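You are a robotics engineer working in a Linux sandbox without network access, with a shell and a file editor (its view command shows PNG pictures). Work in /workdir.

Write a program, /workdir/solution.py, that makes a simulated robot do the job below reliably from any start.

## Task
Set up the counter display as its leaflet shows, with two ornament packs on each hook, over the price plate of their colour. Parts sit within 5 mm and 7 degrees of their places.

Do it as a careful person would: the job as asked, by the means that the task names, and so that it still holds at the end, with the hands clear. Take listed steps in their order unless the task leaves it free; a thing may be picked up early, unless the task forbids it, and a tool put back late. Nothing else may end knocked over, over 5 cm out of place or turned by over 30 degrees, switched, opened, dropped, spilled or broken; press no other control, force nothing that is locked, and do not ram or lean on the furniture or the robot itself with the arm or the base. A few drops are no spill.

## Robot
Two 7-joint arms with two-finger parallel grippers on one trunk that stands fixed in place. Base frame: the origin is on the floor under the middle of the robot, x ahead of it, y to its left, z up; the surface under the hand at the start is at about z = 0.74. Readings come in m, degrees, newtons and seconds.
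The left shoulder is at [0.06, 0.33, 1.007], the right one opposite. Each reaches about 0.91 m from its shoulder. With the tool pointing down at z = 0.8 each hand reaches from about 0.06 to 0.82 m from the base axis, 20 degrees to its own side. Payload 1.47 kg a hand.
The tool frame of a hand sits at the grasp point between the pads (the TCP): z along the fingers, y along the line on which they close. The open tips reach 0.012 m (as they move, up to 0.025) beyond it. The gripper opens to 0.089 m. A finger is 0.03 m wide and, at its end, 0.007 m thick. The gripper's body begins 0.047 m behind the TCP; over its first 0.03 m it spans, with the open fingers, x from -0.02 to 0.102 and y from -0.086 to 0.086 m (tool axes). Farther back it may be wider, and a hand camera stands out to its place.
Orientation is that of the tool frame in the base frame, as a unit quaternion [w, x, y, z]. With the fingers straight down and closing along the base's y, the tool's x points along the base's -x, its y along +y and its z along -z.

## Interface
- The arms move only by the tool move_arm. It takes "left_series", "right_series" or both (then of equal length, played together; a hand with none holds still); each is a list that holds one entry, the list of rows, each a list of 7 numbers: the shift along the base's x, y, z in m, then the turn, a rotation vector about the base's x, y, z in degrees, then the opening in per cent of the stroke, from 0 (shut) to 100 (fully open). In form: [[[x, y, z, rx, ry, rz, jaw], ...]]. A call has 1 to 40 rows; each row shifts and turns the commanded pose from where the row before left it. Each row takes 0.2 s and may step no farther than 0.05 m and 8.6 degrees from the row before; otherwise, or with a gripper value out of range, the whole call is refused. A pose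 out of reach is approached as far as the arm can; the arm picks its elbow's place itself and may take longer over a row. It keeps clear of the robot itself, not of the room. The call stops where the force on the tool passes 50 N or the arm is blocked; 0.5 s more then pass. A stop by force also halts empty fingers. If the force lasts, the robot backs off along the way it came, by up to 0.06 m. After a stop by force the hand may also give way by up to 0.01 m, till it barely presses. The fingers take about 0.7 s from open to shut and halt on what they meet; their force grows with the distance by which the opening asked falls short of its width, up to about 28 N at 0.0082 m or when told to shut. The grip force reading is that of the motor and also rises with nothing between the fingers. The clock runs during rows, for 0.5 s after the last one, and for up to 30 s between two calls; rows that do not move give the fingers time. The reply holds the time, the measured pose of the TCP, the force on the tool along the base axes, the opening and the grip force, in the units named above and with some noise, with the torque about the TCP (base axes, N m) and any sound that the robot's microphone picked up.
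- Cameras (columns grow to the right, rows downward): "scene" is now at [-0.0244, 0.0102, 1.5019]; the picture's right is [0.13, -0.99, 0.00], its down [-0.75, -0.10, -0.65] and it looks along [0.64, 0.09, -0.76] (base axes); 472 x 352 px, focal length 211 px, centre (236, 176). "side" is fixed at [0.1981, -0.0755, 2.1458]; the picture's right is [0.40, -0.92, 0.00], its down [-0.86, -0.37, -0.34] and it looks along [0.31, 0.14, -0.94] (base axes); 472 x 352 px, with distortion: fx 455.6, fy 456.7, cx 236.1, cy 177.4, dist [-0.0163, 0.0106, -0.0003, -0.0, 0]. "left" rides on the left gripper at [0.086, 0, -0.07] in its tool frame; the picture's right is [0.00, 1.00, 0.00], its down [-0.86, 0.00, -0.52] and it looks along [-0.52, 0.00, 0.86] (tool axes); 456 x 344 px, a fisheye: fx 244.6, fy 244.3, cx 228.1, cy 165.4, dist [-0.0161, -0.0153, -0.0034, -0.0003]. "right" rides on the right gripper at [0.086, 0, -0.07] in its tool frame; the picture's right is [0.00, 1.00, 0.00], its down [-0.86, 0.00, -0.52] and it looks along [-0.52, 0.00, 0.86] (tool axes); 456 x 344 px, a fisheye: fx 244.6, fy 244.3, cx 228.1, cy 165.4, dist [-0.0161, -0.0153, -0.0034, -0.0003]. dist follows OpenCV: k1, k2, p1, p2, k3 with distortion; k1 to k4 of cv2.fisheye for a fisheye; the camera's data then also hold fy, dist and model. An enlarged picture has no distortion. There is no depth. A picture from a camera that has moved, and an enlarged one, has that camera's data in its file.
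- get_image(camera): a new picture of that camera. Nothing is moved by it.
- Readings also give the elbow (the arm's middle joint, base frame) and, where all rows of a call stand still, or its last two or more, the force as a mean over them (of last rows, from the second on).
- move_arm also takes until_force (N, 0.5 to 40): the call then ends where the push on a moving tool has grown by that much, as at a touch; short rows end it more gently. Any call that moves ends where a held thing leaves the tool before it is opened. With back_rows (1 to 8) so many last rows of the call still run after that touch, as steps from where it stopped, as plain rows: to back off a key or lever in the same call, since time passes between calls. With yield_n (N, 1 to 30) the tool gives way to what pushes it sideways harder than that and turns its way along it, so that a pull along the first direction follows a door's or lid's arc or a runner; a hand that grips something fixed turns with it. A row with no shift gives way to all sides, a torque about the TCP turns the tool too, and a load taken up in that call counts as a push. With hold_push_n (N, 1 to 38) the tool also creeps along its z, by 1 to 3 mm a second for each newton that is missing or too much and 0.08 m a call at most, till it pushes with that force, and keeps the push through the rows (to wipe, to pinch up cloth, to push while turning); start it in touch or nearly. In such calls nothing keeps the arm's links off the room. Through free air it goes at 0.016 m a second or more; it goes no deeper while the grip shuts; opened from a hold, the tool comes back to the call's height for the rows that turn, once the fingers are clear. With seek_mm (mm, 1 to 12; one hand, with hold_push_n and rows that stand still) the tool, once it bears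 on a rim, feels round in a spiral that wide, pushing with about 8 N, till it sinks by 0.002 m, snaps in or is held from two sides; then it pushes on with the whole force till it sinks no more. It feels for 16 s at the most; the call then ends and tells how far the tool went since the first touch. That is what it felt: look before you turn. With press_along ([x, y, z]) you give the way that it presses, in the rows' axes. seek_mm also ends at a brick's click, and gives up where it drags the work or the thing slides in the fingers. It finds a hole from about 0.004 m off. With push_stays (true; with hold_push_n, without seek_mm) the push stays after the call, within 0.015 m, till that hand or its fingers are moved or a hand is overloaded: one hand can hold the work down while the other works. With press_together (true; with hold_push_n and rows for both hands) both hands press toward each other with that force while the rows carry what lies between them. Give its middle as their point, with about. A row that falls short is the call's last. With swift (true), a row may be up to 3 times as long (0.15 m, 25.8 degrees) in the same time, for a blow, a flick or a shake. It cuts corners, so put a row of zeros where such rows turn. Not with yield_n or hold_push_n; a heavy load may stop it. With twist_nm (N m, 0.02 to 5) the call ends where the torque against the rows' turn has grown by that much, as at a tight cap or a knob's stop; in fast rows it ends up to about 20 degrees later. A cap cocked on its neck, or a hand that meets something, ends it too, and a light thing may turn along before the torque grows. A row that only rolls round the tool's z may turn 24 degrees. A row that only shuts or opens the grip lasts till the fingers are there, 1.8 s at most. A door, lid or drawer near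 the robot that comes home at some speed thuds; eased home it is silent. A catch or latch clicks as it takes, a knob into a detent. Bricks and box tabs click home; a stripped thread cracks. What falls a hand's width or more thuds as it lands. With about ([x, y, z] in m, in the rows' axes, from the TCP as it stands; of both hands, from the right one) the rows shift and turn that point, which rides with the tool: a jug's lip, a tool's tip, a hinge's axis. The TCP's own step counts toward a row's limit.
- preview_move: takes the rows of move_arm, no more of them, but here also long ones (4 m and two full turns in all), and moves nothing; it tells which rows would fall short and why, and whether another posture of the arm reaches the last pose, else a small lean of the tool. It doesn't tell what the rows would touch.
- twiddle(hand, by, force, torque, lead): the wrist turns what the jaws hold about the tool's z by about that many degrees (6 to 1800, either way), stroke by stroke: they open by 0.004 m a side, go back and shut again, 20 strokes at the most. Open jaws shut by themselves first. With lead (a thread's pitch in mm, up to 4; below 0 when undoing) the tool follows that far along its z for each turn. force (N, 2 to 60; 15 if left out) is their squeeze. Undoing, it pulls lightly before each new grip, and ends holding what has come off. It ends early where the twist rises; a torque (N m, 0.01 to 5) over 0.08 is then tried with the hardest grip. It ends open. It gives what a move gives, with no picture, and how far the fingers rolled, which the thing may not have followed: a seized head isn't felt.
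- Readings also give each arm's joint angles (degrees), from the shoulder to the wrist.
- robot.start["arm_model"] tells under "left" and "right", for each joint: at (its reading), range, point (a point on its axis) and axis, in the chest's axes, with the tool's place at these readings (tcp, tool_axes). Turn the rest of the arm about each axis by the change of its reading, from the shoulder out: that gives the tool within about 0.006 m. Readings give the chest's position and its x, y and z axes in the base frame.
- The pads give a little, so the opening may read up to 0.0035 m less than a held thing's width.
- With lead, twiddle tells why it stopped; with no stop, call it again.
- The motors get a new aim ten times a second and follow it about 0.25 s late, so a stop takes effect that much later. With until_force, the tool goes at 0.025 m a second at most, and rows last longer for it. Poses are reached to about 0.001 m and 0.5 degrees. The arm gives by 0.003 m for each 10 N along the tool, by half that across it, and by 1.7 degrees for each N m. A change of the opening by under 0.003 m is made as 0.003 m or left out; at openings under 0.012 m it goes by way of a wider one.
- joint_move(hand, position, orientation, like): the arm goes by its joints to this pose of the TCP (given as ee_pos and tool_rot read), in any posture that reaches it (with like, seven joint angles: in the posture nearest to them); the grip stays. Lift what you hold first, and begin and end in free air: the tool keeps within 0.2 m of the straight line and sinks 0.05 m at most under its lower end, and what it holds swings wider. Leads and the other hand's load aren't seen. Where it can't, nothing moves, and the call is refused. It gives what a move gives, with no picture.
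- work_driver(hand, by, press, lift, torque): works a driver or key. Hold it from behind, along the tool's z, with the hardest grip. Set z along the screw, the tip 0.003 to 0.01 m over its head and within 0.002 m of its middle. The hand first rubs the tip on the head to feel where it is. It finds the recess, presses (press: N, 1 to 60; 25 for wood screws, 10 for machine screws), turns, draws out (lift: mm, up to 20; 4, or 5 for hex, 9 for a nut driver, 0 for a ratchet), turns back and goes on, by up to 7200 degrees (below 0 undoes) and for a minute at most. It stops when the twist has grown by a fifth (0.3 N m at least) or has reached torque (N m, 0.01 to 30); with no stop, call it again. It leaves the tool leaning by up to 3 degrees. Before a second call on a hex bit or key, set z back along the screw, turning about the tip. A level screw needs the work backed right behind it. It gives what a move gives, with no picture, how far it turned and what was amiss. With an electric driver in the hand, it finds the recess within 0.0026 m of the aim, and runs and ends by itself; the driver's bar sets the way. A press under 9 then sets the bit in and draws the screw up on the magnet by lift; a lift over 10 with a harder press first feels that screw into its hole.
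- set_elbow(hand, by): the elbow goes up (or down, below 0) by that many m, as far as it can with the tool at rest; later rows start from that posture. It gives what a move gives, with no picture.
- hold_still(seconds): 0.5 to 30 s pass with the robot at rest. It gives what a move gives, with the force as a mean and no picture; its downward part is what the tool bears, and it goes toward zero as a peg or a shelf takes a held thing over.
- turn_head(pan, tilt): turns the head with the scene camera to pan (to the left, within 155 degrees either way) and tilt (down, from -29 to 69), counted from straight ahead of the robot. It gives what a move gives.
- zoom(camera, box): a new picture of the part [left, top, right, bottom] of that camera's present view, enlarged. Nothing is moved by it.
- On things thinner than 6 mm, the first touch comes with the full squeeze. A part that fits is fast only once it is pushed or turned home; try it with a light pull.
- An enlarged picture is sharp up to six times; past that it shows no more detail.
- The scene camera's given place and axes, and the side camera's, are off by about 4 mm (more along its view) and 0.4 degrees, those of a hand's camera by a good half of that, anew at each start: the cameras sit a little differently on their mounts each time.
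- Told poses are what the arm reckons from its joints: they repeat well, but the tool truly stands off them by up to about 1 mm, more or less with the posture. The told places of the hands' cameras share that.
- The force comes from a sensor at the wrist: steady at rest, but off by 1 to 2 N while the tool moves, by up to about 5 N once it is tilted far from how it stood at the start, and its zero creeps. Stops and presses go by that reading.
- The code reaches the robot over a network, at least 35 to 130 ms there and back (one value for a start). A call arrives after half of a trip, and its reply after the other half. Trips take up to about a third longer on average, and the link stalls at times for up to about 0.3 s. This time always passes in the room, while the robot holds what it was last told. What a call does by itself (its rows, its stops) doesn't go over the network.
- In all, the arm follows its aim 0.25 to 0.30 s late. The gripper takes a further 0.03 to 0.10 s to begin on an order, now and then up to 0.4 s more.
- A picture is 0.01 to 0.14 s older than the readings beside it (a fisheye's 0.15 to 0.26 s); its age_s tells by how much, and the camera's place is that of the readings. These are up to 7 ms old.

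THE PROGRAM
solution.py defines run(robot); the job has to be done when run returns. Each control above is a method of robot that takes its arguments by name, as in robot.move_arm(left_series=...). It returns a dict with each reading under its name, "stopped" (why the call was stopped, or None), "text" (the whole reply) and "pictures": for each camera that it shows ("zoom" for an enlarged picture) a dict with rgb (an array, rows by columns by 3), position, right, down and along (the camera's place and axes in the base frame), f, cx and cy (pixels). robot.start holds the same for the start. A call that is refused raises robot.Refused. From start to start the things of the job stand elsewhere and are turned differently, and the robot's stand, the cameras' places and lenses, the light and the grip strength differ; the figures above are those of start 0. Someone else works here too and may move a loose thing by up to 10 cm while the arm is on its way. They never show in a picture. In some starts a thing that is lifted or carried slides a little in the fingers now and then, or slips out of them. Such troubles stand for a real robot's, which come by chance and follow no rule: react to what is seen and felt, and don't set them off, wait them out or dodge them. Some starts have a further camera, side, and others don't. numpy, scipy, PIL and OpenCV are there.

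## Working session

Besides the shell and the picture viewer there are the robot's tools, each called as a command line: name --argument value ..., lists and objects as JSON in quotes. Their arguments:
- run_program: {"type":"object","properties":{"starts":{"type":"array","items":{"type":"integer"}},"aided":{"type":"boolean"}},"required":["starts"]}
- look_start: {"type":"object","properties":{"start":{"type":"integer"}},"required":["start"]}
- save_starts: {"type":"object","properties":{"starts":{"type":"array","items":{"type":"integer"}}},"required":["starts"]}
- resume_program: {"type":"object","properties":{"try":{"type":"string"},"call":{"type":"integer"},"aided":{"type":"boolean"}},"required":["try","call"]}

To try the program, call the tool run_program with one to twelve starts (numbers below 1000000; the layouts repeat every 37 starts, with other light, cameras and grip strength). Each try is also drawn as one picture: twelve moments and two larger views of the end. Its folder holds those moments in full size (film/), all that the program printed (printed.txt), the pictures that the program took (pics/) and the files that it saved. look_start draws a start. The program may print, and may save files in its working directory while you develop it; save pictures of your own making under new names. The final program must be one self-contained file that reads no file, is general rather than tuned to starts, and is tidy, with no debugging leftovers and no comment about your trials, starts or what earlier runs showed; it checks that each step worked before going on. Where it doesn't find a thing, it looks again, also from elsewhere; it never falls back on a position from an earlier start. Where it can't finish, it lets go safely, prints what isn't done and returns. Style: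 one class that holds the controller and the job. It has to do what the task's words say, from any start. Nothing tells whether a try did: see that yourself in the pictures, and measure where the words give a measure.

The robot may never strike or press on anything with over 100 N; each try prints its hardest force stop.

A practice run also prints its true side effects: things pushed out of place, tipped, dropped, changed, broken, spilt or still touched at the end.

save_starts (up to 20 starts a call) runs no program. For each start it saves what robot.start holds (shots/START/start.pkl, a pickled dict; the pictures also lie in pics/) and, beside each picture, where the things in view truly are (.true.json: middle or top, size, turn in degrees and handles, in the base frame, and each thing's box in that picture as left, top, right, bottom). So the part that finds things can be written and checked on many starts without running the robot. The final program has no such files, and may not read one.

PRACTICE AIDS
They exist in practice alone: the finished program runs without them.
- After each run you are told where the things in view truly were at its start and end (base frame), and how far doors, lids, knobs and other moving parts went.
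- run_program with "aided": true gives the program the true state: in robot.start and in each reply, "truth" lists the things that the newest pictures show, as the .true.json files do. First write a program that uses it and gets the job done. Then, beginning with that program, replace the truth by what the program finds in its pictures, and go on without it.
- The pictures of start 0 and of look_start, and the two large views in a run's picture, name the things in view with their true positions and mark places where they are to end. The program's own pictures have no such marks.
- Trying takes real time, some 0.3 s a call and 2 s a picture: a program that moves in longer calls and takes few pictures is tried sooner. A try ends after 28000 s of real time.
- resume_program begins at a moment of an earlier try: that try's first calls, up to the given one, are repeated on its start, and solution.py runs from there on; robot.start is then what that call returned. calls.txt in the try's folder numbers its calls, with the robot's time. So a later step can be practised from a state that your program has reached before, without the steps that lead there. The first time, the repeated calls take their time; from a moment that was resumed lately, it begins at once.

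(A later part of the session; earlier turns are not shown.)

```bash
cd /workdir; ls; ls dev; wc -l dev/*.py; cat dev/p1.py
```

```text
dev
mont.py
pics
runs
shots
show.py
solution.py
start0
summ.py
surv
v
base_lib.py
chk.py
dimfit.py
ex1.py
ex2.py
f1.pkl
f2.pkl
f3.pkl
fit1.py
fit2.py
fit3.py
kin.py
mos.py
old
p1.py
p2.py
t1.py
t2.py
tv.py
tvall.sh
   53 dev/base_lib.py
   32 dev/chk.py
  165 dev/dimfit.py
   27 dev/ex1.py
   38 dev/ex2.py
   10 dev/fit1.py
   24 dev/fit2.py
   27 dev/fit3.py
   50 dev/kin.py
   16 dev/mos.py
  260 dev/p1.py
  443 dev/p2.py
   33 dev/t1.py
   17 dev/t2.py
   42 dev/tv.py
 1237 total
"""Sets up the counter display as its leaflet shows.

Lengths are in millimetres and angles in degrees, except in the calls to the
robot. Poses are 4 x 4 matrices in the base frame. A part's own frame has its
origin in the middle of its foot, x along its width, y to its back and z up.
"""
from itertools import product
from types import SimpleNamespace

import cv2
import numpy as np
from scipy.spatial.transform import Rotation


# ------------------------------------------------------------------ geometry

def shift(x=0.0, y=0.0, z=0.0):
    pose = np.zeros(np.broadcast(x, y, z).shape + (4, 4)) + np.eye(4)
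    pose[..., 0, 3], pose[..., 1, 3], pose[..., 2, 3] = x, y, z
    return pose


def turn(axis, degrees):
    i, j = {"x": (1, 2), "y": (2, 0), "z": (0, 1)}[axis]
    angle = np.radians(degrees)
    pose = np.zeros(np.shape(angle) + (4, 4)) + np.eye(4)
    pose[..., i, i] = pose[..., j, j] = np.cos(angle)
    pose[..., j, i], pose[..., i, j] = np.sin(angle), -np.sin(angle)
    return pose


def twist(six):
    """The pose of a shift followed by a rotation vector."""
    pose = shift(*six[:3])
    pose[:3, :3] = Rotation.from_rotvec(six[3:], degrees=True).as_matrix()
    return pose


def difference(start, end):
    """The shift and the rotation vector, in base axes, from one pose to another."""
    rotation = Rotation.from_matrix(end[:3, :3] @ start[:3, :3].T)
    return np.r_[end[:3, 3] - start[:3, 3], rotation.as_rotvec(degrees=True)]


def advance(pose, six):
    """The inverse of difference()."""
    result = twist(six) @ shift(*-pose[:3, 3]) @ pose
    result[:3, 3] += pose[:3, 3]
    return result


def apply(pose, points):
    return np.asarray(points, float) @ pose[:3, :3].T + pose[:3, 3]


def dot(a, b):
    return (a * b).sum(-1)


def norm(vectors):
    return np.sqrt(dot(vectors, vectors))


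def unit(vectors):
    return vectors / (norm(vectors)[..., None] + 1e-12)


def grid(*axes):
    return np.stack(np.meshgrid(*axes, indexing="ij"), -1).reshape(-1, len(axes)).astype(float)


def around(limit, step):
    return np.arange(-int(limit / step), int(limit / step) + 1) * step


inverse = np.linalg.inv


# -------------------------------------------------------------------- shapes

def block(x, y, z):
    """A box as its low and high corner; a single number is a width about zero."""
    return np.sort([(-a / 2, a / 2) if np.isscalar(a) else a for a in (x, y, z)], axis=1).T


def tube(x, y, outer, inner, z):
    walls = [block(outer, (s * inner / 2, s * outer / 2), z) for s in (-1, 1)]
    walls += [block((s * inner / 2, s * outer / 2), inner, z) for s in (-1, 1)]
    return [wall + (x, y, 0) for wall in walls]


def comb(length, gap, y, z):
    """What is left of a strip that has a gap at each of the display's three columns."""
    ends = [-length / 2] + [x + s * gap / 2 for x in COLUMNS.values() for s in (-1, 1)] + [length / 2]
    return [block(ends[i:i + 2], y, z) for i in range(0, 8, 2)]


def corners(boxes):
    return np.vstack([grid(*box.T) for box in boxes])


def inside(boxes, points):
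    return ((points[:, None] > boxes[:, 0]) & (points[:, None] < boxes[:, 1])).all(2).any(1)


def skin(boxes, step):
    """Points on the faces of boxes."""
    faces = []
    for low, high in boxes:
        ticks = [np.linspace(a, b, int((b - a) / step) + 2) for a, b in zip(low, high)]
        faces += [grid(*[t[[0, -1]] if k == axis else t for k, t in enumerate(ticks)]) for axis in range(3)]
    return np.unique(np.vstack(faces), axis=0)


def shape(boxes, rod=(), hole=None, step=1.5):
    """A solid with samples of its edges (place, direction, radius, weight) and of its surface."""
    boxes, edges = np.array(boxes, float), []
    for (low, high), axis in product(boxes, range(3)):
        count = max(1, int((high - low)[axis] / step))
        ticks = list(zip(low, high))
        ticks[axis] = low[axis] + (np.arange(count) + 0.5) / count * (high - low)[axis]
        points, axes = grid(*ticks), np.roll(np.eye(3), -axis, 0)
        filled = sum(inside(boxes, points + 0.05 * (a * axes[1] + b * axes[2])).astype(int)
                     for a, b in product((-1, 1), repeat=2))
        edges += [np.r_[point, axes[0], 0] for point in points[filled == 1]]
    for a, b in zip(np.array(rod), np.array(rod)[1:]):
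        points = np.linspace(a, b, int(norm(b - a) / step))
        edges += [np.r_[point, unit(b - a), s * ROD_RADIUS] for point in points for s in (-1, 1)]
    if hole:
        height, radius, depth = hole
        edges += [[radius * np.cos(a), y, height + radius * np.sin(a), -np.sin(a), 0, np.cos(a), 0]
                  for a in np.radians(np.arange(0, 360, 12)) for y in (-depth, depth)]
    edges = np.array(edges)
    heading = abs(edges[:, 3:6]).argmax(1)
    weights = np.bincount(heading)[heading] ** -0.5  # the few short edges tell as much as the long ones
    order = np.argsort(np.random.default_rng(0).exponential(size=len(edges)) / weights)
    edges = np.c_[edges, weights / weights.mean()][order]
    faces = skin(boxes, 4 * step)
    return SimpleNamespace(boxes=boxes, edges=edges, faces=faces, cloud=np.vstack([edges[:, :3], faces]),
                           middle=(faces.min(0) + faces.max(0)) / 2, radius=norm(np.ptp(edges[:, :3], axis=0)) / 2)


TABLE = 740.0
COLUMNS = {"blue": -75.0, "red": 0.0, "green": 75.0}  # as the leaflet shows them, seen from the front
SOCKET, RAIL = (127.5, 40.0), -55.0
FLOOR, SOCKET_TOP, RAIL_TOP = 12.0, 46.0, 19.0
SLOT_FLOOR, NOTCH_FLOOR, CLIP_CEILING = 130.5, 18.0, 16.6
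ROD, ROD_RADIUS = [(0, -6.2, 1.5), (0, -66, 1.5), (0, -74, 7.5)], 1.6
HOLE, HOLE_RADIUS = 64.0, 6.6
RACK_FLOOR, REST_FLOOR = 5.0, 4.0
LEAFLET_LEAN, LEAFLET_DEPTH = 30.0, 172.0

SHAPES = {
    "base": shape([block(290, 130, (0, FLOOR))]
                  + tube(-SOCKET[0], SOCKET[1], 29, 20.6, (FLOOR, SOCKET_TOP))
                  + tube(SOCKET[0], SOCKET[1], 29, 20.6, (FLOOR, SOCKET_TOP))
                  + [block(220, (RAIL + s * 2.4, RAIL + s * 6), (FLOOR, RAIL_TOP)) for s in (-1, 1)]
                  + comb(220, 47.1, (RAIL - 2.4, RAIL + 2.4), (FLOOR, RAIL_TOP)), step=2),
    "upright": shape([block(20, 20, (0, SLOT_FLOOR)), block((-10, -5), 6.5, (SLOT_FLOOR, 150))]
                     + [block(20, (s * 3.25, s * 10), (SLOT_FLOOR, 150)) for s in (-1, 1)]),
    "bar": shape([block(265, 6, (0, NOTCH_FLOOR))] + comb(265, 19, 6, (NOTCH_FLOOR, 22))),
    "hook": shape([block(16, 12.5, (CLIP_CEILING, 30))]
                  + [block(16, (s * 3.35, s * 6.25), (0, CLIP_CEILING)) for s in (-1, 1)], rod=ROD, step=1),
    "plate": shape([block(46, 4, (0, 30))], step=1),
    "pack": shape([block(44, 18, (0, 50)), block(32, 1.7, (50, 76))], hole=(HOLE, HOLE_RADIUS, 0.86)),
    "rack": shape([block(120, (-140, 25), (0, 13.3))]
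                  + tube(-35, 0, 34, 23.2, (13.3, 25)) + tube(35, 0, 34, 23.2, (13.3, 25)), step=2),
    "rest": shape([block(180, 40, (0, REST_FLOOR))]
                  + [block((a * 70, a * 90), (b * 4.3, b * 20), (REST_FLOOR, 11))
                     for a, b in product((-1, 1), repeat=2)], step=2),
    "leaflet": shape([block(420, (0, 1), (0, 297))], step=3),
}
REVERSIBLE = ("bar", "plate", "pack", "rest")
FALLEN = {"upright": [turn("x", 90)], "bar": [turn("x", 90)], "plate": [turn("x", 90)],
          "pack": [turn("x", 90), turn("y", 90)], "hook": [turn("y", 90), turn("y", -90)]}
INVENTORY = ([("base", "white", 1), ("rack", "wood", 1), ("rest", "wood", 1)]
             + [("pack", colour, 2) for colour in COLUMNS] + [("upright", "pale", 2)]
             + [("plate", colour, 1) for colour in COLUMNS] + [("hook", "dark", 3), ("bar", None, 1)])
AREA, CELL = np.array([(150, 1050), (-620, 680)]), 5


# --------------------------------------------------------------------- robot

SIDES = {"left": 1, "right": -1}
UPPER_ARM, FOREARM, WRIST = np.array([[52.5, 0, 293], [-77.5, 0, 342.5], [-76, 0, 246.8]])
PARKED = np.array([-53.0, -20, 2, 118, 1, 82, -111])
STROKE = 88.8


def tip_depth(opening):
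    """How far the fingertips reach beyond the tool's centre."""
    return np.sqrt(55 ** 2 - (opening / 2 - 9) ** 2) - 29.9


def hand_boxes(opening):
    half, tip = opening / 2, tip_depth(opening)
    finger = [(32, (half, half + 7.5), (tip - 10, tip)),
              (32, (half, half + 14), (tip - 38, tip - 10)),
              (30, (half, half + 19), (tip - 50, tip - 38)),
              (30, (0, half + 27), (tip - 75, tip - 50)),
              (24, (0, 57 + 0.36 * opening), (-80, tip - 62))]
    boxes = [block(x, (s * y[0], s * y[1]), z) for x, y, z in finger for s in (-1, 1)]
    return np.array(boxes + [block(50, 104, (-85, -42)), block(76, 104, (-150, -85)), block(90, 90, (-200, -150)),
                             block((74, 108), 28, (-98, -61)), block((30, 85), 14, (-125, -85))])


LINK_BOXES = [np.array([block((-65, 115), 180, (-50, 355))]),
              np.array([block((-125, 55), 160, (-55, 130)), block((-125, -30), 150, (130, 390))]),
              np.array([block((-122, 45), 140, (-48, 60))])]
TRUNK = np.array([block((-300, 140), 480, (0, 1000)), block((-300, 70), 200, (1000, 1650))])


class Setback(Exception):
    """A step did not work; the job can go on after another look."""


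class DisplayBuilder:
    def __init__(self, robot):
        self.robot, self.reading = robot, robot.start
        self.things, self.clutter = [], np.zeros((0, 3))
        self.mounts = {camera: np.eye(4) for camera in ("scene", *SIDES)}
        self.lenses = {camera: self.picture(camera, robot.start["pictures"][camera]) for camera in self.mounts}
        self.eyes = {hand: inverse(self.tool(hand)) @ self.lenses[hand].pose for hand in SIDES}
        self.shoulders = {hand: 1000 * (np.array(robot.start["arm_model"][hand]["point"][1])
                                        + robot.start["chest position"]) for hand in SIDES}
        self.limits = np.array(robot.start["arm_model"]["left"]["range"]).T
        self.aims = {hand: self.tool(hand) for hand in SIDES}
        self.jaws = {hand: self.opening(hand) for hand in SIDES}
        self.loads = {hand: None for hand in SIDES}
        self.calibrated = False

    # -------------------------------------------------------------- readings

    def tool(self, hand):
        pose = shift(*1000 * np.array(self.reading[hand + "_ee_pos"]))
        pose[:3, :3] = Rotation.from_quat(np.roll(self.reading[hand + "_tool_rot"], -1)).as_matrix()
        return pose

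    def joints(self, hand):
        return np.array(self.reading[hand + "_joint angles"], float)

    def opening(self, hand):
        return 1000 * self.reading[hand + "_opening"]

    def links(self, hand, joints):
        """The frames of the upper arm, the forearm, the wrist and the tool."""
        q, side = np.moveaxis(joints, -1, 0), SIDES[hand]
        upper = shift(*self.shoulders[hand]) @ turn("z", -side * q[0]) @ turn("y", q[1]) @ turn("z", -side * q[2])
        fore = upper @ shift(*UPPER_ARM) @ turn("y", q[3])
        wrist = fore @ shift(*FOREARM) @ turn("z", -side * q[4]) @ turn("y", q[5])
        return upper, fore, wrist, wrist @ shift(*WRIST) @ turn("z", 180 - side * q[6])

    def arm_solids(self, hand, joints=None):
        """An arm as (pose, boxes) pairs, as it stands or in another posture."""
        frames = self.links(hand, self.joints(hand) if joints is None else joints)
        return list(zip(frames, LINK_BOXES + [hand_boxes(self.opening(hand))]))

    def all(self, kind, colour=None):
        return [thing for thing in self.things if thing.kind == kind and colour in (None, thing.colour)]
```

```bash
cd /workdir; cat dev/p2.py
```

```text
    # -------------------------------------------------------------- pictures

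    @staticmethod
    def picture(camera, data):
        pose = shift(*1000 * np.array(data["position"]))
        pose[:3, :3] = Rotation.from_matrix(np.c_[data["right"], data["down"], data["along"]]).as_matrix()
        return SimpleNamespace(camera=camera, pose=pose, f=data["f"], centre=np.array([data["cx"], data["cy"]]),
                               size=np.array(data["rgb"].shape[1::-1]), maps={}, white=None,
                               fisheye=data["dist"] if data.get("model") == "fisheye" else None,
                               image=cv2.GaussianBlur(data["rgb"].astype(np.float32), (0, 0), 0.7))

    def viewpoint(self, picture):
        return picture.pose @ self.mounts[picture.camera]

    def lens(self, camera, tool=None):
        """A camera's plain view from where it is, or would be with the tool at a pose."""
        if camera in SIDES:
            self.lenses[camera].pose = (self.tool(camera) if tool is None else tool) @ self.eyes[camera]
        return self.lenses[camera]

    def project(self, picture, points):
        local = apply(inverse(self.viewpoint(picture)), points)
        if picture.fisheye is None:
            return picture.centre + picture.f * local[..., :2] / np.maximum(local[..., 2:], 1)
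        angle = np.arctan2(norm(local[..., :2]), local[..., 2]).clip(0, 1.2)
        angle = angle * np.polyval([*picture.fisheye[::-1], 1], angle ** 2)
        return picture.centre + picture.f * angle[..., None] * unit(local[..., :2])

    @staticmethod
    def in_frame(picture, pixels, border=4):
        return ((pixels > border) & (pixels < picture.size - border)).all(-1)

    def sample(self, picture, layer, points):
        """The values of a picture-sized array at the places where points show."""
        pixels = self.project(picture, points).clip(0, picture.size - 1).astype(int)
        return layer[pixels[..., 1], pixels[..., 0]]

    def zoom(self, camera, low, high):
        reply = self.robot.zoom(camera=camera, box=[float(edge) for edge in (*low, *high)])
        return self.picture(camera, reply["pictures"]["zoom"])

    def photograph(self, camera, points, margin):
        """An enlarged picture of some points with a margin round them; None if they are out of view."""
        lens = self.lens(camera)
        pixels = self.project(lens, points)
        if not self.in_frame(lens, pixels).any():
            return None
        pad = margin * lens.f / norm(points - lens.pose[:3, 3]).min()
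        low, high = (pixels.min(0) - pad).clip(0, lens.size), (pixels.max(0) + pad).clip(0, lens.size)
        half = np.minimum(max(*(high - low), lens.size[0] / 6), lens.size) / 2
        middle = ((low + high) / 2).clip(half, lens.size - half)
        return self.zoom(camera, middle - half, middle + half)

    def panorama(self):
        """The work top, put together from nine enlarged pictures of the scene camera."""
        self.reading = self.robot.turn_head(pan=3, tilt=48)
        lens = self.picture("scene", self.robot.get_image(camera="scene")["pictures"]["scene"])
        self.lenses["scene"] = lens
        extent = self.project(lens, [(x, s * y, z) for x, y, z in ((200, 440, TABLE), (450, 590, TABLE), (950, 590, 1000))
                                     for s in (-1, 1)])
        box = lens.size / min(6, *(3 * lens.size / np.ptp(extent, axis=0)))
        origin = (extent.min(0) + extent.max(0)) / 2 - 1.5 * box
        origin = origin.clip(0, lens.size - 3 * box - 0.01)
        whole = SimpleNamespace(**vars(lens))
        whole.f, whole.size, whole.maps = lens.f * lens.size[0] / box[0], 3 * lens.size, {}
        whole.centre = (lens.centre - origin) * whole.f / lens.f

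        def spread(picture):
            scale = whole.f / picture.f
            warp = np.c_[scale * np.eye(2), whole.centre - 0.5 - scale * (picture.centre - 0.5)]
            return cv2.warpAffine(picture.image, warp, tuple(map(int, whole.size)), flags=cv2.INTER_CUBIC,
                                  borderMode=cv2.BORDER_REPLICATE)

        whole.image, (width, height) = spread(lens), lens.size
        for row, column in product(range(3), repeat=2):
            low = origin + box * (column, row)
            area = np.s_[row * height:(row + 1) * height, column * width:(column + 1) * width]
            tile = spread(self.zoom("scene", low, low + box))[area]
            exposure = cv2.GaussianBlur(whole.image[area], (0, 0), 30) / (cv2.GaussianBlur(tile, (0, 0), 30) + 0.1)
            whole.image[area] = (tile * exposure).clip(0, 255)
        return whole

    def colours(self, picture):
        """Brightness, redness and blueness as logarithms, against the grey of the work top."""
        if "colours" not in picture.maps:
            logs = np.log(cv2.GaussianBlur(picture.image, (0, 0), 0.8).clip(0) + 4)
            layers = np.dstack([logs[..., 1], logs[..., 0] - logs[..., 1], logs[..., 2] - logs[..., 1]])
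            top = grid(np.arange(430, 760, 6), np.arange(-330, 480, 6), [TABLE])
            top = top[self.in_frame(picture, self.project(picture, top))]
            values = self.sample(picture, layers, top) if len(top) > 3000 else layers[::6, ::6].reshape(-1, 3)
            grey = values[norm(values[:, 1:]) < 0.25]
            picture.maps["colours"] = layers - np.median(grey if len(grey) else values, axis=0)
        return np.moveaxis(picture.maps["colours"], 2, 0)

    def tint(self, picture, name):
        """Where a picture has a colour."""
        light, red, blue = self.colours(picture)
        neutral = np.hypot(red, blue) < 0.16
        return {"red": (red > 0.4) & (blue > -0.3),
                "green": (red < -0.17) & (blue < -0.06),
                "blue": (blue - red > 0.2) & (blue > 0.03),
                "wood": (red > 0.08) & (red < 0.5) & (blue < -0.28),
                "dark": neutral & (light < -0.36),
                "pale": neutral & (light > -0.25),
                "white": neutral & (light > 0.12),
                None: neutral}[name]

    # ------------------------------------------------------- matching shapes

    @staticmethod
    def hidden(points, eyes, solids):
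        """Which points cannot be seen from an eye, or each from its own, past some solids."""
        result = np.zeros(len(points), bool)
        for pose, boxes in solids:
            view = inverse(pose)
            local = apply(view, points)
            rays = apply(view, eyes) - local
            rays[abs(rays) < 1e-9] = 1e-9
            todo = np.flatnonzero(~result)
            for group in (np.array([[boxes[:, 0].min(0), boxes[:, 1].max(0)]]), boxes):
                cuts = (group + [[0.03], [-0.03]] - local[todo, None, None]) / rays[todo, None, None]
                enter, leave = cuts.min(2).max(2), cuts.max(2).min(2)
                todo = todo[((leave > np.maximum(enter, 1e-3)) & (enter < 1)).any(1)]
            result[todo] = True
        return result

    def screens(self, picture, but=()):
        """The solids that may stand before something in a picture."""
        solids = [(thing.pose, thing.shape.boxes) for thing in self.things if not any(thing is x for x in but)]
        if not hasattr(picture, "arms"):
            picture.arms = [solid for hand in SIDES for solid in self.arm_solids(hand)]
            picture.arms = [(pose, boxes[~np.array([inside(box[None] + [[-9], [9]], apply(inverse(pose), picture.pose[None, :3, 3]))[0] for box in boxes])]) for pose, boxes in picture.arms]
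        return solids + picture.arms

    def outline(self, picture, form, pose, screens, count=None):
        """The visible edge samples of a shape: their places, pixels, normals in the picture, and weights."""
        eye, edges = self.viewpoint(picture)[:3, 3], form.edges[:count]
        points, directions = apply(pose, edges[:, :3]), edges[:, 3:6] @ pose[:3, :3].T
        points += edges[:, 6:7] * unit(np.cross(directions, points - eye))
        pixels = self.project(picture, points)
        seen = np.flatnonzero(self.in_frame(picture, pixels))
        seen = seen[~self.hidden(points[seen], eye, [(pose, form.boxes), *screens])]
        along = unit(self.project(picture, points[seen] + directions[seen]) - pixels[seen])
        return points[seen], pixels[seen], along[:, ::-1] * (-1, 1), edges[seen, 7]

    @staticmethod
    def edge_maps(picture, scale):
        """How well each pixel of the scaled picture suits an edge, for eight directions of its normal."""
        if scale not in picture.maps:
            image = cv2.resize(picture.image, None, fx=scale, fy=scale, interpolation=cv2.INTER_AREA)
            image = 25 * np.sqrt(image.clip(0) + 10)
            dx, dy = cv2.Sobel(image, -1, 1, 0) / 8, cv2.Sobel(image, -1, 0, 1) / 8
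            even, odd = (dx * dx - dy * dy).mean(2), (2 * dx * dy).mean(2)
            power = np.hypot(even, odd) + 1e-6
            strength = power / (power + max(25 * np.median(power), 6))
            maps = []
            for angle in np.arange(8) * np.pi / 4:
                layer = strength * ((even * np.cos(angle) + odd * np.sin(angle)) / power).clip(0) ** 2
                layer = cv2.GaussianBlur(cv2.dilate(layer.astype(np.float32), np.ones((3, 3))), (0, 0), 0.8)
                maps.append(np.pad(layer - 0.7 * cv2.blur(layer, (21, 21)), 1))
            picture.maps[scale] = np.array(maps)
        return picture.maps[scale]

    def sweep(self, pictures, form, turns, spots, step, screens):
        """How well the edges of a shape match, for each orientation at each of some nearby spots."""
        middle = spots.mean(0)
        total, count = np.zeros((len(turns), len(spots))), np.full((len(turns), 1), 8.0)
        for picture, solids in zip(pictures, screens):
            view = inverse(self.viewpoint(picture))
            distance = norm(apply(view, middle + turns[0, :3, 3]))
            scale = 2 ** min(0, round(2 * np.log2(3.5 * distance / (step * picture.f))) / 2)
            maps, offsets = self.edge_maps(picture, scale), ((spots - middle) @ view[:3, :3].T).astype(np.float32)
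            for k, orientation in enumerate(turns):
                points, _, normals, _ = self.outline(picture, form, shift(*middle) @ orientation, solids, 260)
                channels = np.rint(np.arctan2(normals[:, 1], normals[:, 0]) * 8 / np.pi).astype(int) % 8
                local = apply(view, points).astype(np.float32)
                zoom = scale * picture.f / (local[:, 2] + offsets[:, 2:])
                u, v = (((local[:, i] + offsets[:, i, None]) * zoom + scale * picture.centre[i] + 1)
                        .clip(0, maps.shape[2 - i] - 1).astype(int) for i in (0, 1))
                total[k] += maps[channels, v, u].sum(1)
                count[k] += len(points)
        return total / count

    @staticmethod
    def nearest_edges(picture, pixels, normals, reach):
        """The offset, along each normal, and the strength of the best edge within reach."""
        if "noise" not in picture.maps:
            picture.maps["noise"] = np.median(norm(picture.image[:, 2:] - picture.image[:, :-2]))
        steps = np.arange(-np.ceil(reach) - 1.5, np.ceil(reach) + 1.6, 0.5)
        lines = pixels[:, None] - 0.5 + steps[:, None] * normals[:, None]
        profile = sum(cv2.remap(picture.image, (lines + k * normals[:, None, ::-1] * (-1, 1)).astype(np.float32),
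                                None, cv2.INTER_LINEAR, borderMode=cv2.BORDER_REPLICATE) for k in (-1.5, 0, 1.5)) / 3
        slope = norm(profile[:, 3:] - profile[:, :-3])
        before, here, after = slope[:, :-2], slope[:, 1:-1], slope[:, 2:]
        offsets = steps[2:-3] + 0.25
        merit = ((here >= before) & (here > after)) * np.sqrt(here) * np.exp(-1.2 * (offsets / reach) ** 2)
        best = np.arange(len(pixels)), merit.argmax(1)
        bend = np.minimum(before[best] - 2 * here[best] + after[best], -1e-6)
        offset = offsets[best[1]] + (0.25 * (before[best] - after[best]) / bend).clip(-0.5, 0.5)
        return offset, (merit[best] > 0) * here[best] / (picture.maps["noise"] + 1)

    def fit(self, pictures, members, reach, mounts=()):
        """Pull things onto the edges in some pictures; returns the share of each outline that is found.

        A member is a thing, a frame, and how far it may shift along and turn about that frame's axes.
        """
        things, starts = [member[0] for member in members], [member[0].pose for member in members]
        told, rough = [picture.pose for picture in pictures], (3, 3, 3, 0.3, 0.3, 0.3)
        wobble = (0.3, 0.3, 0.3, 0.05, 0.05, 0.05)
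        spreads = np.array([member[2] for member in members] + [wobble] * len(pictures) + [rough] * len(mounts)) + 1e-3
        state, first_mounts = np.zeros_like(spreads), [self.mounts[camera] for camera in mounts]

        def effect(frame, points, gradients):
            levers = np.radians(np.cross(points - frame[:3, 3], gradients))
            return np.c_[gradients @ frame[:3, :3], levers @ frame[:3, :3]]

        for window in (*np.geomspace(reach, 0.6, 4), 0.5):
            rows, errors, weights, found = [], [], [], np.zeros((len(members), 2))
            for (j, picture), (i, (thing, frame, _)) in product(enumerate(pictures), enumerate(members)):
                camera = self.viewpoint(picture)
                screens = self.screens(picture, [thing])
                points, pixels, normals, worth = self.outline(picture, thing.shape, thing.pose, screens)
                if len(points) < 5:
                    continue
                local = apply(inverse(camera), points)
                size = np.median(local[:, 2]) / picture.f
                offset, strength = self.nearest_edges(picture, pixels, normals, max(2.0, window / size))
                gradients = np.c_[normals, -dot(normals, local[:, :2]) / local[:, 2]] @ camera[:3, :3].T
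                row = np.zeros((len(points), *state.shape))
                row[:, i] = effect(frame, points, gradients)
                row[:, len(members) + j] = -effect(camera, points, gradients)
                if picture.camera in mounts:
                    row[:, mounts.index(picture.camera) - len(mounts)] = row[:, len(members) + j]
                noise = np.hypot(0.3, 0.7 * size)
                rows.append(row.reshape(len(points), -1) / noise)
                errors.append(offset * local[:, 2] / picture.f / noise)
                weights.append(np.c_[(strength / 3 - 0.3).clip(0, 1) * worth, np.full(len(points), max(0.5, window / noise / 2))])
                found[i] += worth[(strength > 1.8) & (abs(offset) < max(1.0, 0.45 / size))].sum(), worth.sum()
            if not rows:
                break
            rows, errors, (trust, width) = np.vstack(rows), np.concatenate(errors), np.vstack(weights).T
            prior, change = spreads.ravel() ** -2, np.zeros(state.size)
            for _ in range(6):
                weight = trust / (1 + ((errors - rows @ change) / width) ** 2)
                change = np.linalg.solve(rows.T @ (weight[:, None] * rows) + np.diag(prior),
                                         rows.T @ (weight * errors) - prior * state.ravel())
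            state += change.reshape(state.shape)
            for (thing, frame, _), start, six in zip(members, starts, state):
                thing.pose = frame @ twist(six) @ inverse(frame) @ start
            for picture, pose, six in zip(pictures, told, state[len(members):]):
                picture.pose = pose @ twist(six)
            for camera, mount, six in zip(mounts, first_mounts, state[len(members) + len(pictures):]):
                self.mounts[camera] = mount @ twist(six)
        for picture, pose in zip(pictures, told):
            picture.pose = pose
        for thing, (good, visible) in zip(things, found):
            thing.seen = visible / len(thing.shape.edges)
        return found[:, 0] / (found[:, 1] + 10)

    @staticmethod
    def on_top(thing, slack=5.0):
        """A thing that is free to slide and turn on what it stands on."""
        return thing, shift(*apply(thing.pose, thing.shape.middle)), (slack, slack, 0, 0, 0, slack)

    def settle(self, pictures, thing, reach, step, swing=None):
        """Slide and turn a thing on its support to where its edges match best."""
        pivot = apply(thing.pose, thing.shape.boxes[0].mean(0))
        stride = min(4.0, 57 * step / thing.shape.radius)
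        turns = turn("z", around(3 * stride if swing is None else swing, stride)) @ shift(*-pivot) @ thing.pose
        spots = pivot + grid(around(reach, step), around(reach, step), [0])
        scores = self.sweep(pictures, thing.shape, turns, spots, step, [self.screens(p, [thing]) for p in pictures])
        k, m = np.unravel_index(scores.argmax(), scores.shape)
        thing.pose = shift(*spots[m]) @ turns[k]

    def merit(self, picture, thing, share):
        """How credible a fitted thing is, from its outline and its colour."""
        form = thing.shape
        points = apply(thing.pose, form.faces)
        seen = self.in_frame(picture, self.project(picture, points))
        seen &= ~self.hidden(points, self.viewpoint(picture)[:3, 3],
                             self.screens(picture, [thing]) + [(thing.pose, form.boxes)])
        inner = apply(thing.pose, form.faces - np.sign(form.faces - form.boxes[0].mean(0)))
        tinted = self.sample(picture, self.tint(picture, thing.colour), inner[seen]).sum() / (seen.sum() + 1)
        thing.why = (round(share, 2), round(tinted, 2), round(thing.seen, 2))
        return share * min(1, tinted / 0.35) * min(1, thing.seen / 0.2)

    # ---------------------------------------------------------------- survey

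    def support(self, kind, spots, standing):
        """The height of what a thing would rest on at some spots."""
        heights = np.full(len(spots), TABLE)
        for thing in self.things:
            if thing.kind in ("base", "rack", "rest") and kind not in ("base", "rack", "rest", "leaflet"):
                low, high = thing.shape.boxes[0]
                x, y = apply(inverse(thing.pose), spots)[:, :2].T
                heights[(x > low[0]) & (x < high[0]) & (y > low[1]) & (y < high[1])] = TABLE + high[2]
                if standing and thing.kind == "rack" and kind == "upright":
                    heights[np.hypot(abs(x) - 35, y) < 6] = TABLE + RACK_FLOOR
                if standing and thing.kind == "rack" and kind == "plate":
                    heights[(abs(x) < 7) & (y > low[1]) & (y < -25)] = TABLE + RACK_FLOOR
        return heights

    def matches(self, picture, kind, colour, attitude, area):
        """For each likely spot in an area: the best score and pose of a thing that rests there in some attitude."""
        form, standing = SHAPES[kind], attitude[2, 2] > 0.5
        body = apply(attitude, corners(form.boxes[:1]))
        lift = -apply(attitude, corners(form.boxes))[:, 2].min()
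        radius, top = np.ptp(body, axis=0)[:2].min() / 2, body[:, 2].max() + lift
        step = float(np.clip(round(form.radius / 15), 3, 5))
        yaws = np.arange(0, 180 if kind in REVERSIBLE and standing else 360, min(10, 85 * step / form.radius))
        if kind == "leaflet":
            yaws = yaws[abs(yaws - 270) < 35]
        turns = turn("z", yaws) @ shift(*-body.mean(0)[:2], lift) @ attitude
        spots = grid(np.arange(*AREA[0], step), np.arange(*AREA[1], step), [TABLE])
        spots = spots[area(spots) & self.in_frame(picture, self.project(picture, spots))]
        spots[:, 2] = self.support(kind, spots, standing)
        tint, probes = self.tint(picture, colour), grid(around(0.6, 0.6) * radius, around(0.6, 0.6) * radius, (0.3 * top, 0.65 * top, top))
        spots = spots[np.mean([self.sample(picture, tint, spots + probe) for probe in probes], 0) > 0.3]
        if radius < 12:
            busy = cv2.dilate(self.edge_maps(picture, 1).max(0)[1:-1, 1:-1], np.ones((7, 7))) > 0.3
            spots = spots[np.any([self.sample(picture, busy, spots + probe) for probe in probes[2::3]], 0)]
        blinds = [(other.pose, other.shape.boxes) for other in self.things if other.kind in ("base", "leaflet")]
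        spots = spots[~self.hidden(spots + (0, 0, 0.6 * top), self.viewpoint(picture)[:3, 3], blinds)]
        if not len(spots):
            return []
        peaks = []
        cells = np.unique(spots[:, :2] // (norm(spots - picture.pose[:3, 3]).mean() / 6), axis=0, return_inverse=True)[1]
        for cell in range(cells.max() + 1):
            group = spots[cells.ravel() == cell]
            scores = self.sweep([picture], form, turns, group, step, [()])
            peaks += zip(scores.max(0), shift(*group.T) @ turns[scores.argmax(0)], group)
        return peaks

    def overlaps(self, picture, thing):
        """Whether a thing would take the room of another one, or is only a ghost of its like."""
        core = apply(thing.pose, grid(*np.linspace(*thing.shape.boxes[0], 7)[1:-1].T))
        eye = self.viewpoint(picture)[:3, 3]
        others = [other for other in self.things if other is not thing]
        alike = [(other.pose, other.shape.boxes) for other in others if other.colour == thing.colour and other.kind == thing.kind]
        return (any(inside(other.shape.boxes, apply(inverse(other.pose), core)).mean() > 0.3 for other in others)
                or self.hidden(2 * core - eye, eye, alike).mean() > 0.5)

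    def face_slot(self, picture, upright):
        """Turn an upright about its length until its slot is where a picture shows it."""
        form = SimpleNamespace(boxes=upright.shape.boxes, edges=upright.shape.edges[upright.shape.edges[:, 2] > SLOT_FLOOR - 1])
        turns = upright.pose @ turn("z", np.arange(0, 360, 90))
        scores = self.sweep([picture], form, turns, grid(*[(-0.4, 0.4)] * 3), 0.8, [self.screens(picture, [upright])]).max(1)
        upright.pose = turns[scores.argmax()]
        upright.slot = np.round(np.sort(scores), 2)

    def find(self, picture, kind, colour, count, area, fallen=False):
        """Add up to so many things of a kind, as a picture shows them within an area."""
        attitudes = [turn("x", -LEAFLET_LEAN)] if kind == "leaflet" else [np.eye(4)] + FALLEN.get(kind, []) * fallen
        peaks = [sorted(self.matches(picture, kind, colour, attitude, area), key=lambda peak: -peak[0])[:1500]
                 for attitude in attitudes]
        for _ in range(count):
            candidates = []
            for ranking in peaks:
                taken = np.full((1, 3), np.inf)
                for _, pose, spot in ranking:
                    thing = SimpleNamespace(kind=kind, colour=colour, shape=SHAPES[kind], pose=pose, place=None)
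                    if len(taken) <= 5 and norm(taken - spot).min() > 11 and not self.overlaps(picture, thing):
                        taken = np.vstack([taken, spot])
                        self.settle([picture], thing, 7, 1.4)
                        share = self.fit([picture], [self.on_top(thing)], 1.5)[0]
                        candidates.append((self.merit(picture, thing, share), thing))
            merit, thing = max(candidates, key=lambda candidate: candidate[0], default=(0, None))
            if merit < 0.58:
                return
            if kind == "upright":
                self.face_slot(picture, thing)
            thing.why += ([round(float(c[0]), 2) for c in candidates] + list(getattr(thing, "slot", [])),)
            self.things.append(thing)

    def before_wall(self, points):
        """How far points lie before the wall that the leaflet's stand backs onto."""
        leaflet = self.all("leaflet")[0].pose @ turn("x", LEAFLET_LEAN)
        return LEAFLET_DEPTH - (points - leaflet[:3, 3]) @ leaflet[:3, 1]

    def map_top(self, picture):
        """Find the extent of the work top and its bare parts."""
        cells = grid(np.arange(*AREA[0], CELL), np.arange(*AREA[1], CELL), [TABLE])
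        light, red, blue = self.colours(picture)
        smooth = cv2.dilate(self.edge_maps(picture, 1).max(0)[1:-1, 1:-1], np.ones((3, 3))) < 0.35
        plain = smooth & (np.hypot(red, blue) < 0.05) & (light > -0.3) & (light < 0.17)
        bare = self.sample(picture, plain, cells) & (self.before_wall(cells) > 0)
        bare &= self.in_frame(picture, self.project(picture, cells))
        bare = bare.reshape(len(np.arange(*AREA[0], CELL)), -1).astype(np.uint8)
        patches = cv2.morphologyEx(bare, cv2.MORPH_OPEN, np.ones((4, 4)))
        _, labels, stats, _ = cv2.connectedComponentsWithStats(cv2.dilate(patches, np.ones((5, 21))))
        main = patches * (labels == 1 + stats[1:, cv2.CC_STAT_AREA].argmax())
        self.top = cv2.fillConvexPoly(np.zeros_like(bare), cv2.convexHull(cv2.findNonZero(main)), 1)
        self.bare = cells[(self.top & bare).ravel() > 0]

    def over_top(self, points, margin=0):
        """Which points lie over the work top, within its edge by a margin (beyond it, if below 0)."""
        depth = cv2.distanceTransform(self.top, cv2.DIST_L2, 3) - cv2.distanceTransform(1 - self.top, cv2.DIST_L2, 3)
        i, j = np.rint((points[:, :2] - AREA[:, 0]) / CELL).clip(0, np.array(depth.shape) - 1).astype(int).T
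        return depth[i, j] * CELL > margin

    def map_clutter(self, picture):
        """Take whatever else stands on the work top for an obstacle that fills its whole silhouette."""
        light, red, blue = self.colours(picture)
        cells = grid(np.arange(*AREA[0], 8), np.arange(*AREA[1], 8), [TABLE])
        cells = cells[self.over_top(cells, 8)]
        terms = lambda u, v: np.stack([u ** i * v ** j for i in range(3) for j in range(3 - i)], -1)
        shading = np.linalg.lstsq(terms(*(self.project(picture, self.bare) / picture.size).T),
                                  self.sample(picture, light, self.bare), rcond=None)[0]
        light = light - terms(*np.meshgrid(*(np.arange(n) / n for n in picture.size))) @ shading
        known = np.zeros(light.shape, np.uint8)
        for pose, boxes in self.screens(picture):
            for box in boxes:
                outline = self.project(picture, apply(pose, corners([box + np.ptp(box, axis=0).min() / 6 * np.array([[-1], [1]])]))).clip(-5000, 5000)
                cv2.fillConvexPoly(known, cv2.convexHull(outline.astype(np.int32)), 1)
        rim = self.project(picture, np.vstack([cells, cells + (0, 0, 40)]))
        region = cv2.fillConvexPoly(np.zeros_like(known), cv2.convexHull(rim.astype(np.int32)), 1)
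        strange = ((light > 0.15) | (np.hypot(red, blue) > 0.15)) & ~self.tint(picture, "green")
        strange = strange.astype(np.uint8) & region & (1 - cv2.dilate(known, np.ones((9, 9))))
        strange = cv2.morphologyEx(strange, cv2.MORPH_OPEN, np.ones((7, 7)))
        strange = cv2.morphologyEx(cv2.dilate(strange, np.ones((35, 15)), anchor=(7, 27)), cv2.MORPH_CLOSE, np.ones((21, 21)))
        blobs = cv2.findContours(strange, cv2.RETR_EXTERNAL, cv2.CHAIN_APPROX_SIMPLE)[0]
        filled = cv2.drawContours(1 - region, [blob for blob in blobs if cv2.contourArea(blob) > 1500], -1, 1, cv2.FILLED)
        self.clutter = np.zeros((0, 3))
        for height in np.arange(10, 300, 10):
            cells = cells[self.sample(picture, filled, cells + (0, 0, height)) > 0]
            self.clutter = np.vstack([self.clutter, cells + (0, 0, height + 10)])
        self.debug = filled

    def wanted(self):
        """The kinds of things that the job needs and that are not all known, with how many are missing."""
        missing = [(kind, colour, count - len(self.all(kind, colour))) for kind, colour, count in INVENTORY]
        return [entry for entry in missing if entry[2] > 0]

    def search(self, picture, thorough):
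        """Look in a picture for all that is missing."""
        margin = -120 if thorough else 0
        for kind, colour, count in self.wanted():
            def area(spots):
                near = self.over_top(spots, margin) & (self.before_wall(spots) > 0)
                racked = self.support(kind, spots, True) == TABLE + RACK_FLOOR
                return near & racked if kind in ("upright", "plate") and not thorough else near
            self.find(picture, kind, colour, count, area, fallen=thorough)
```

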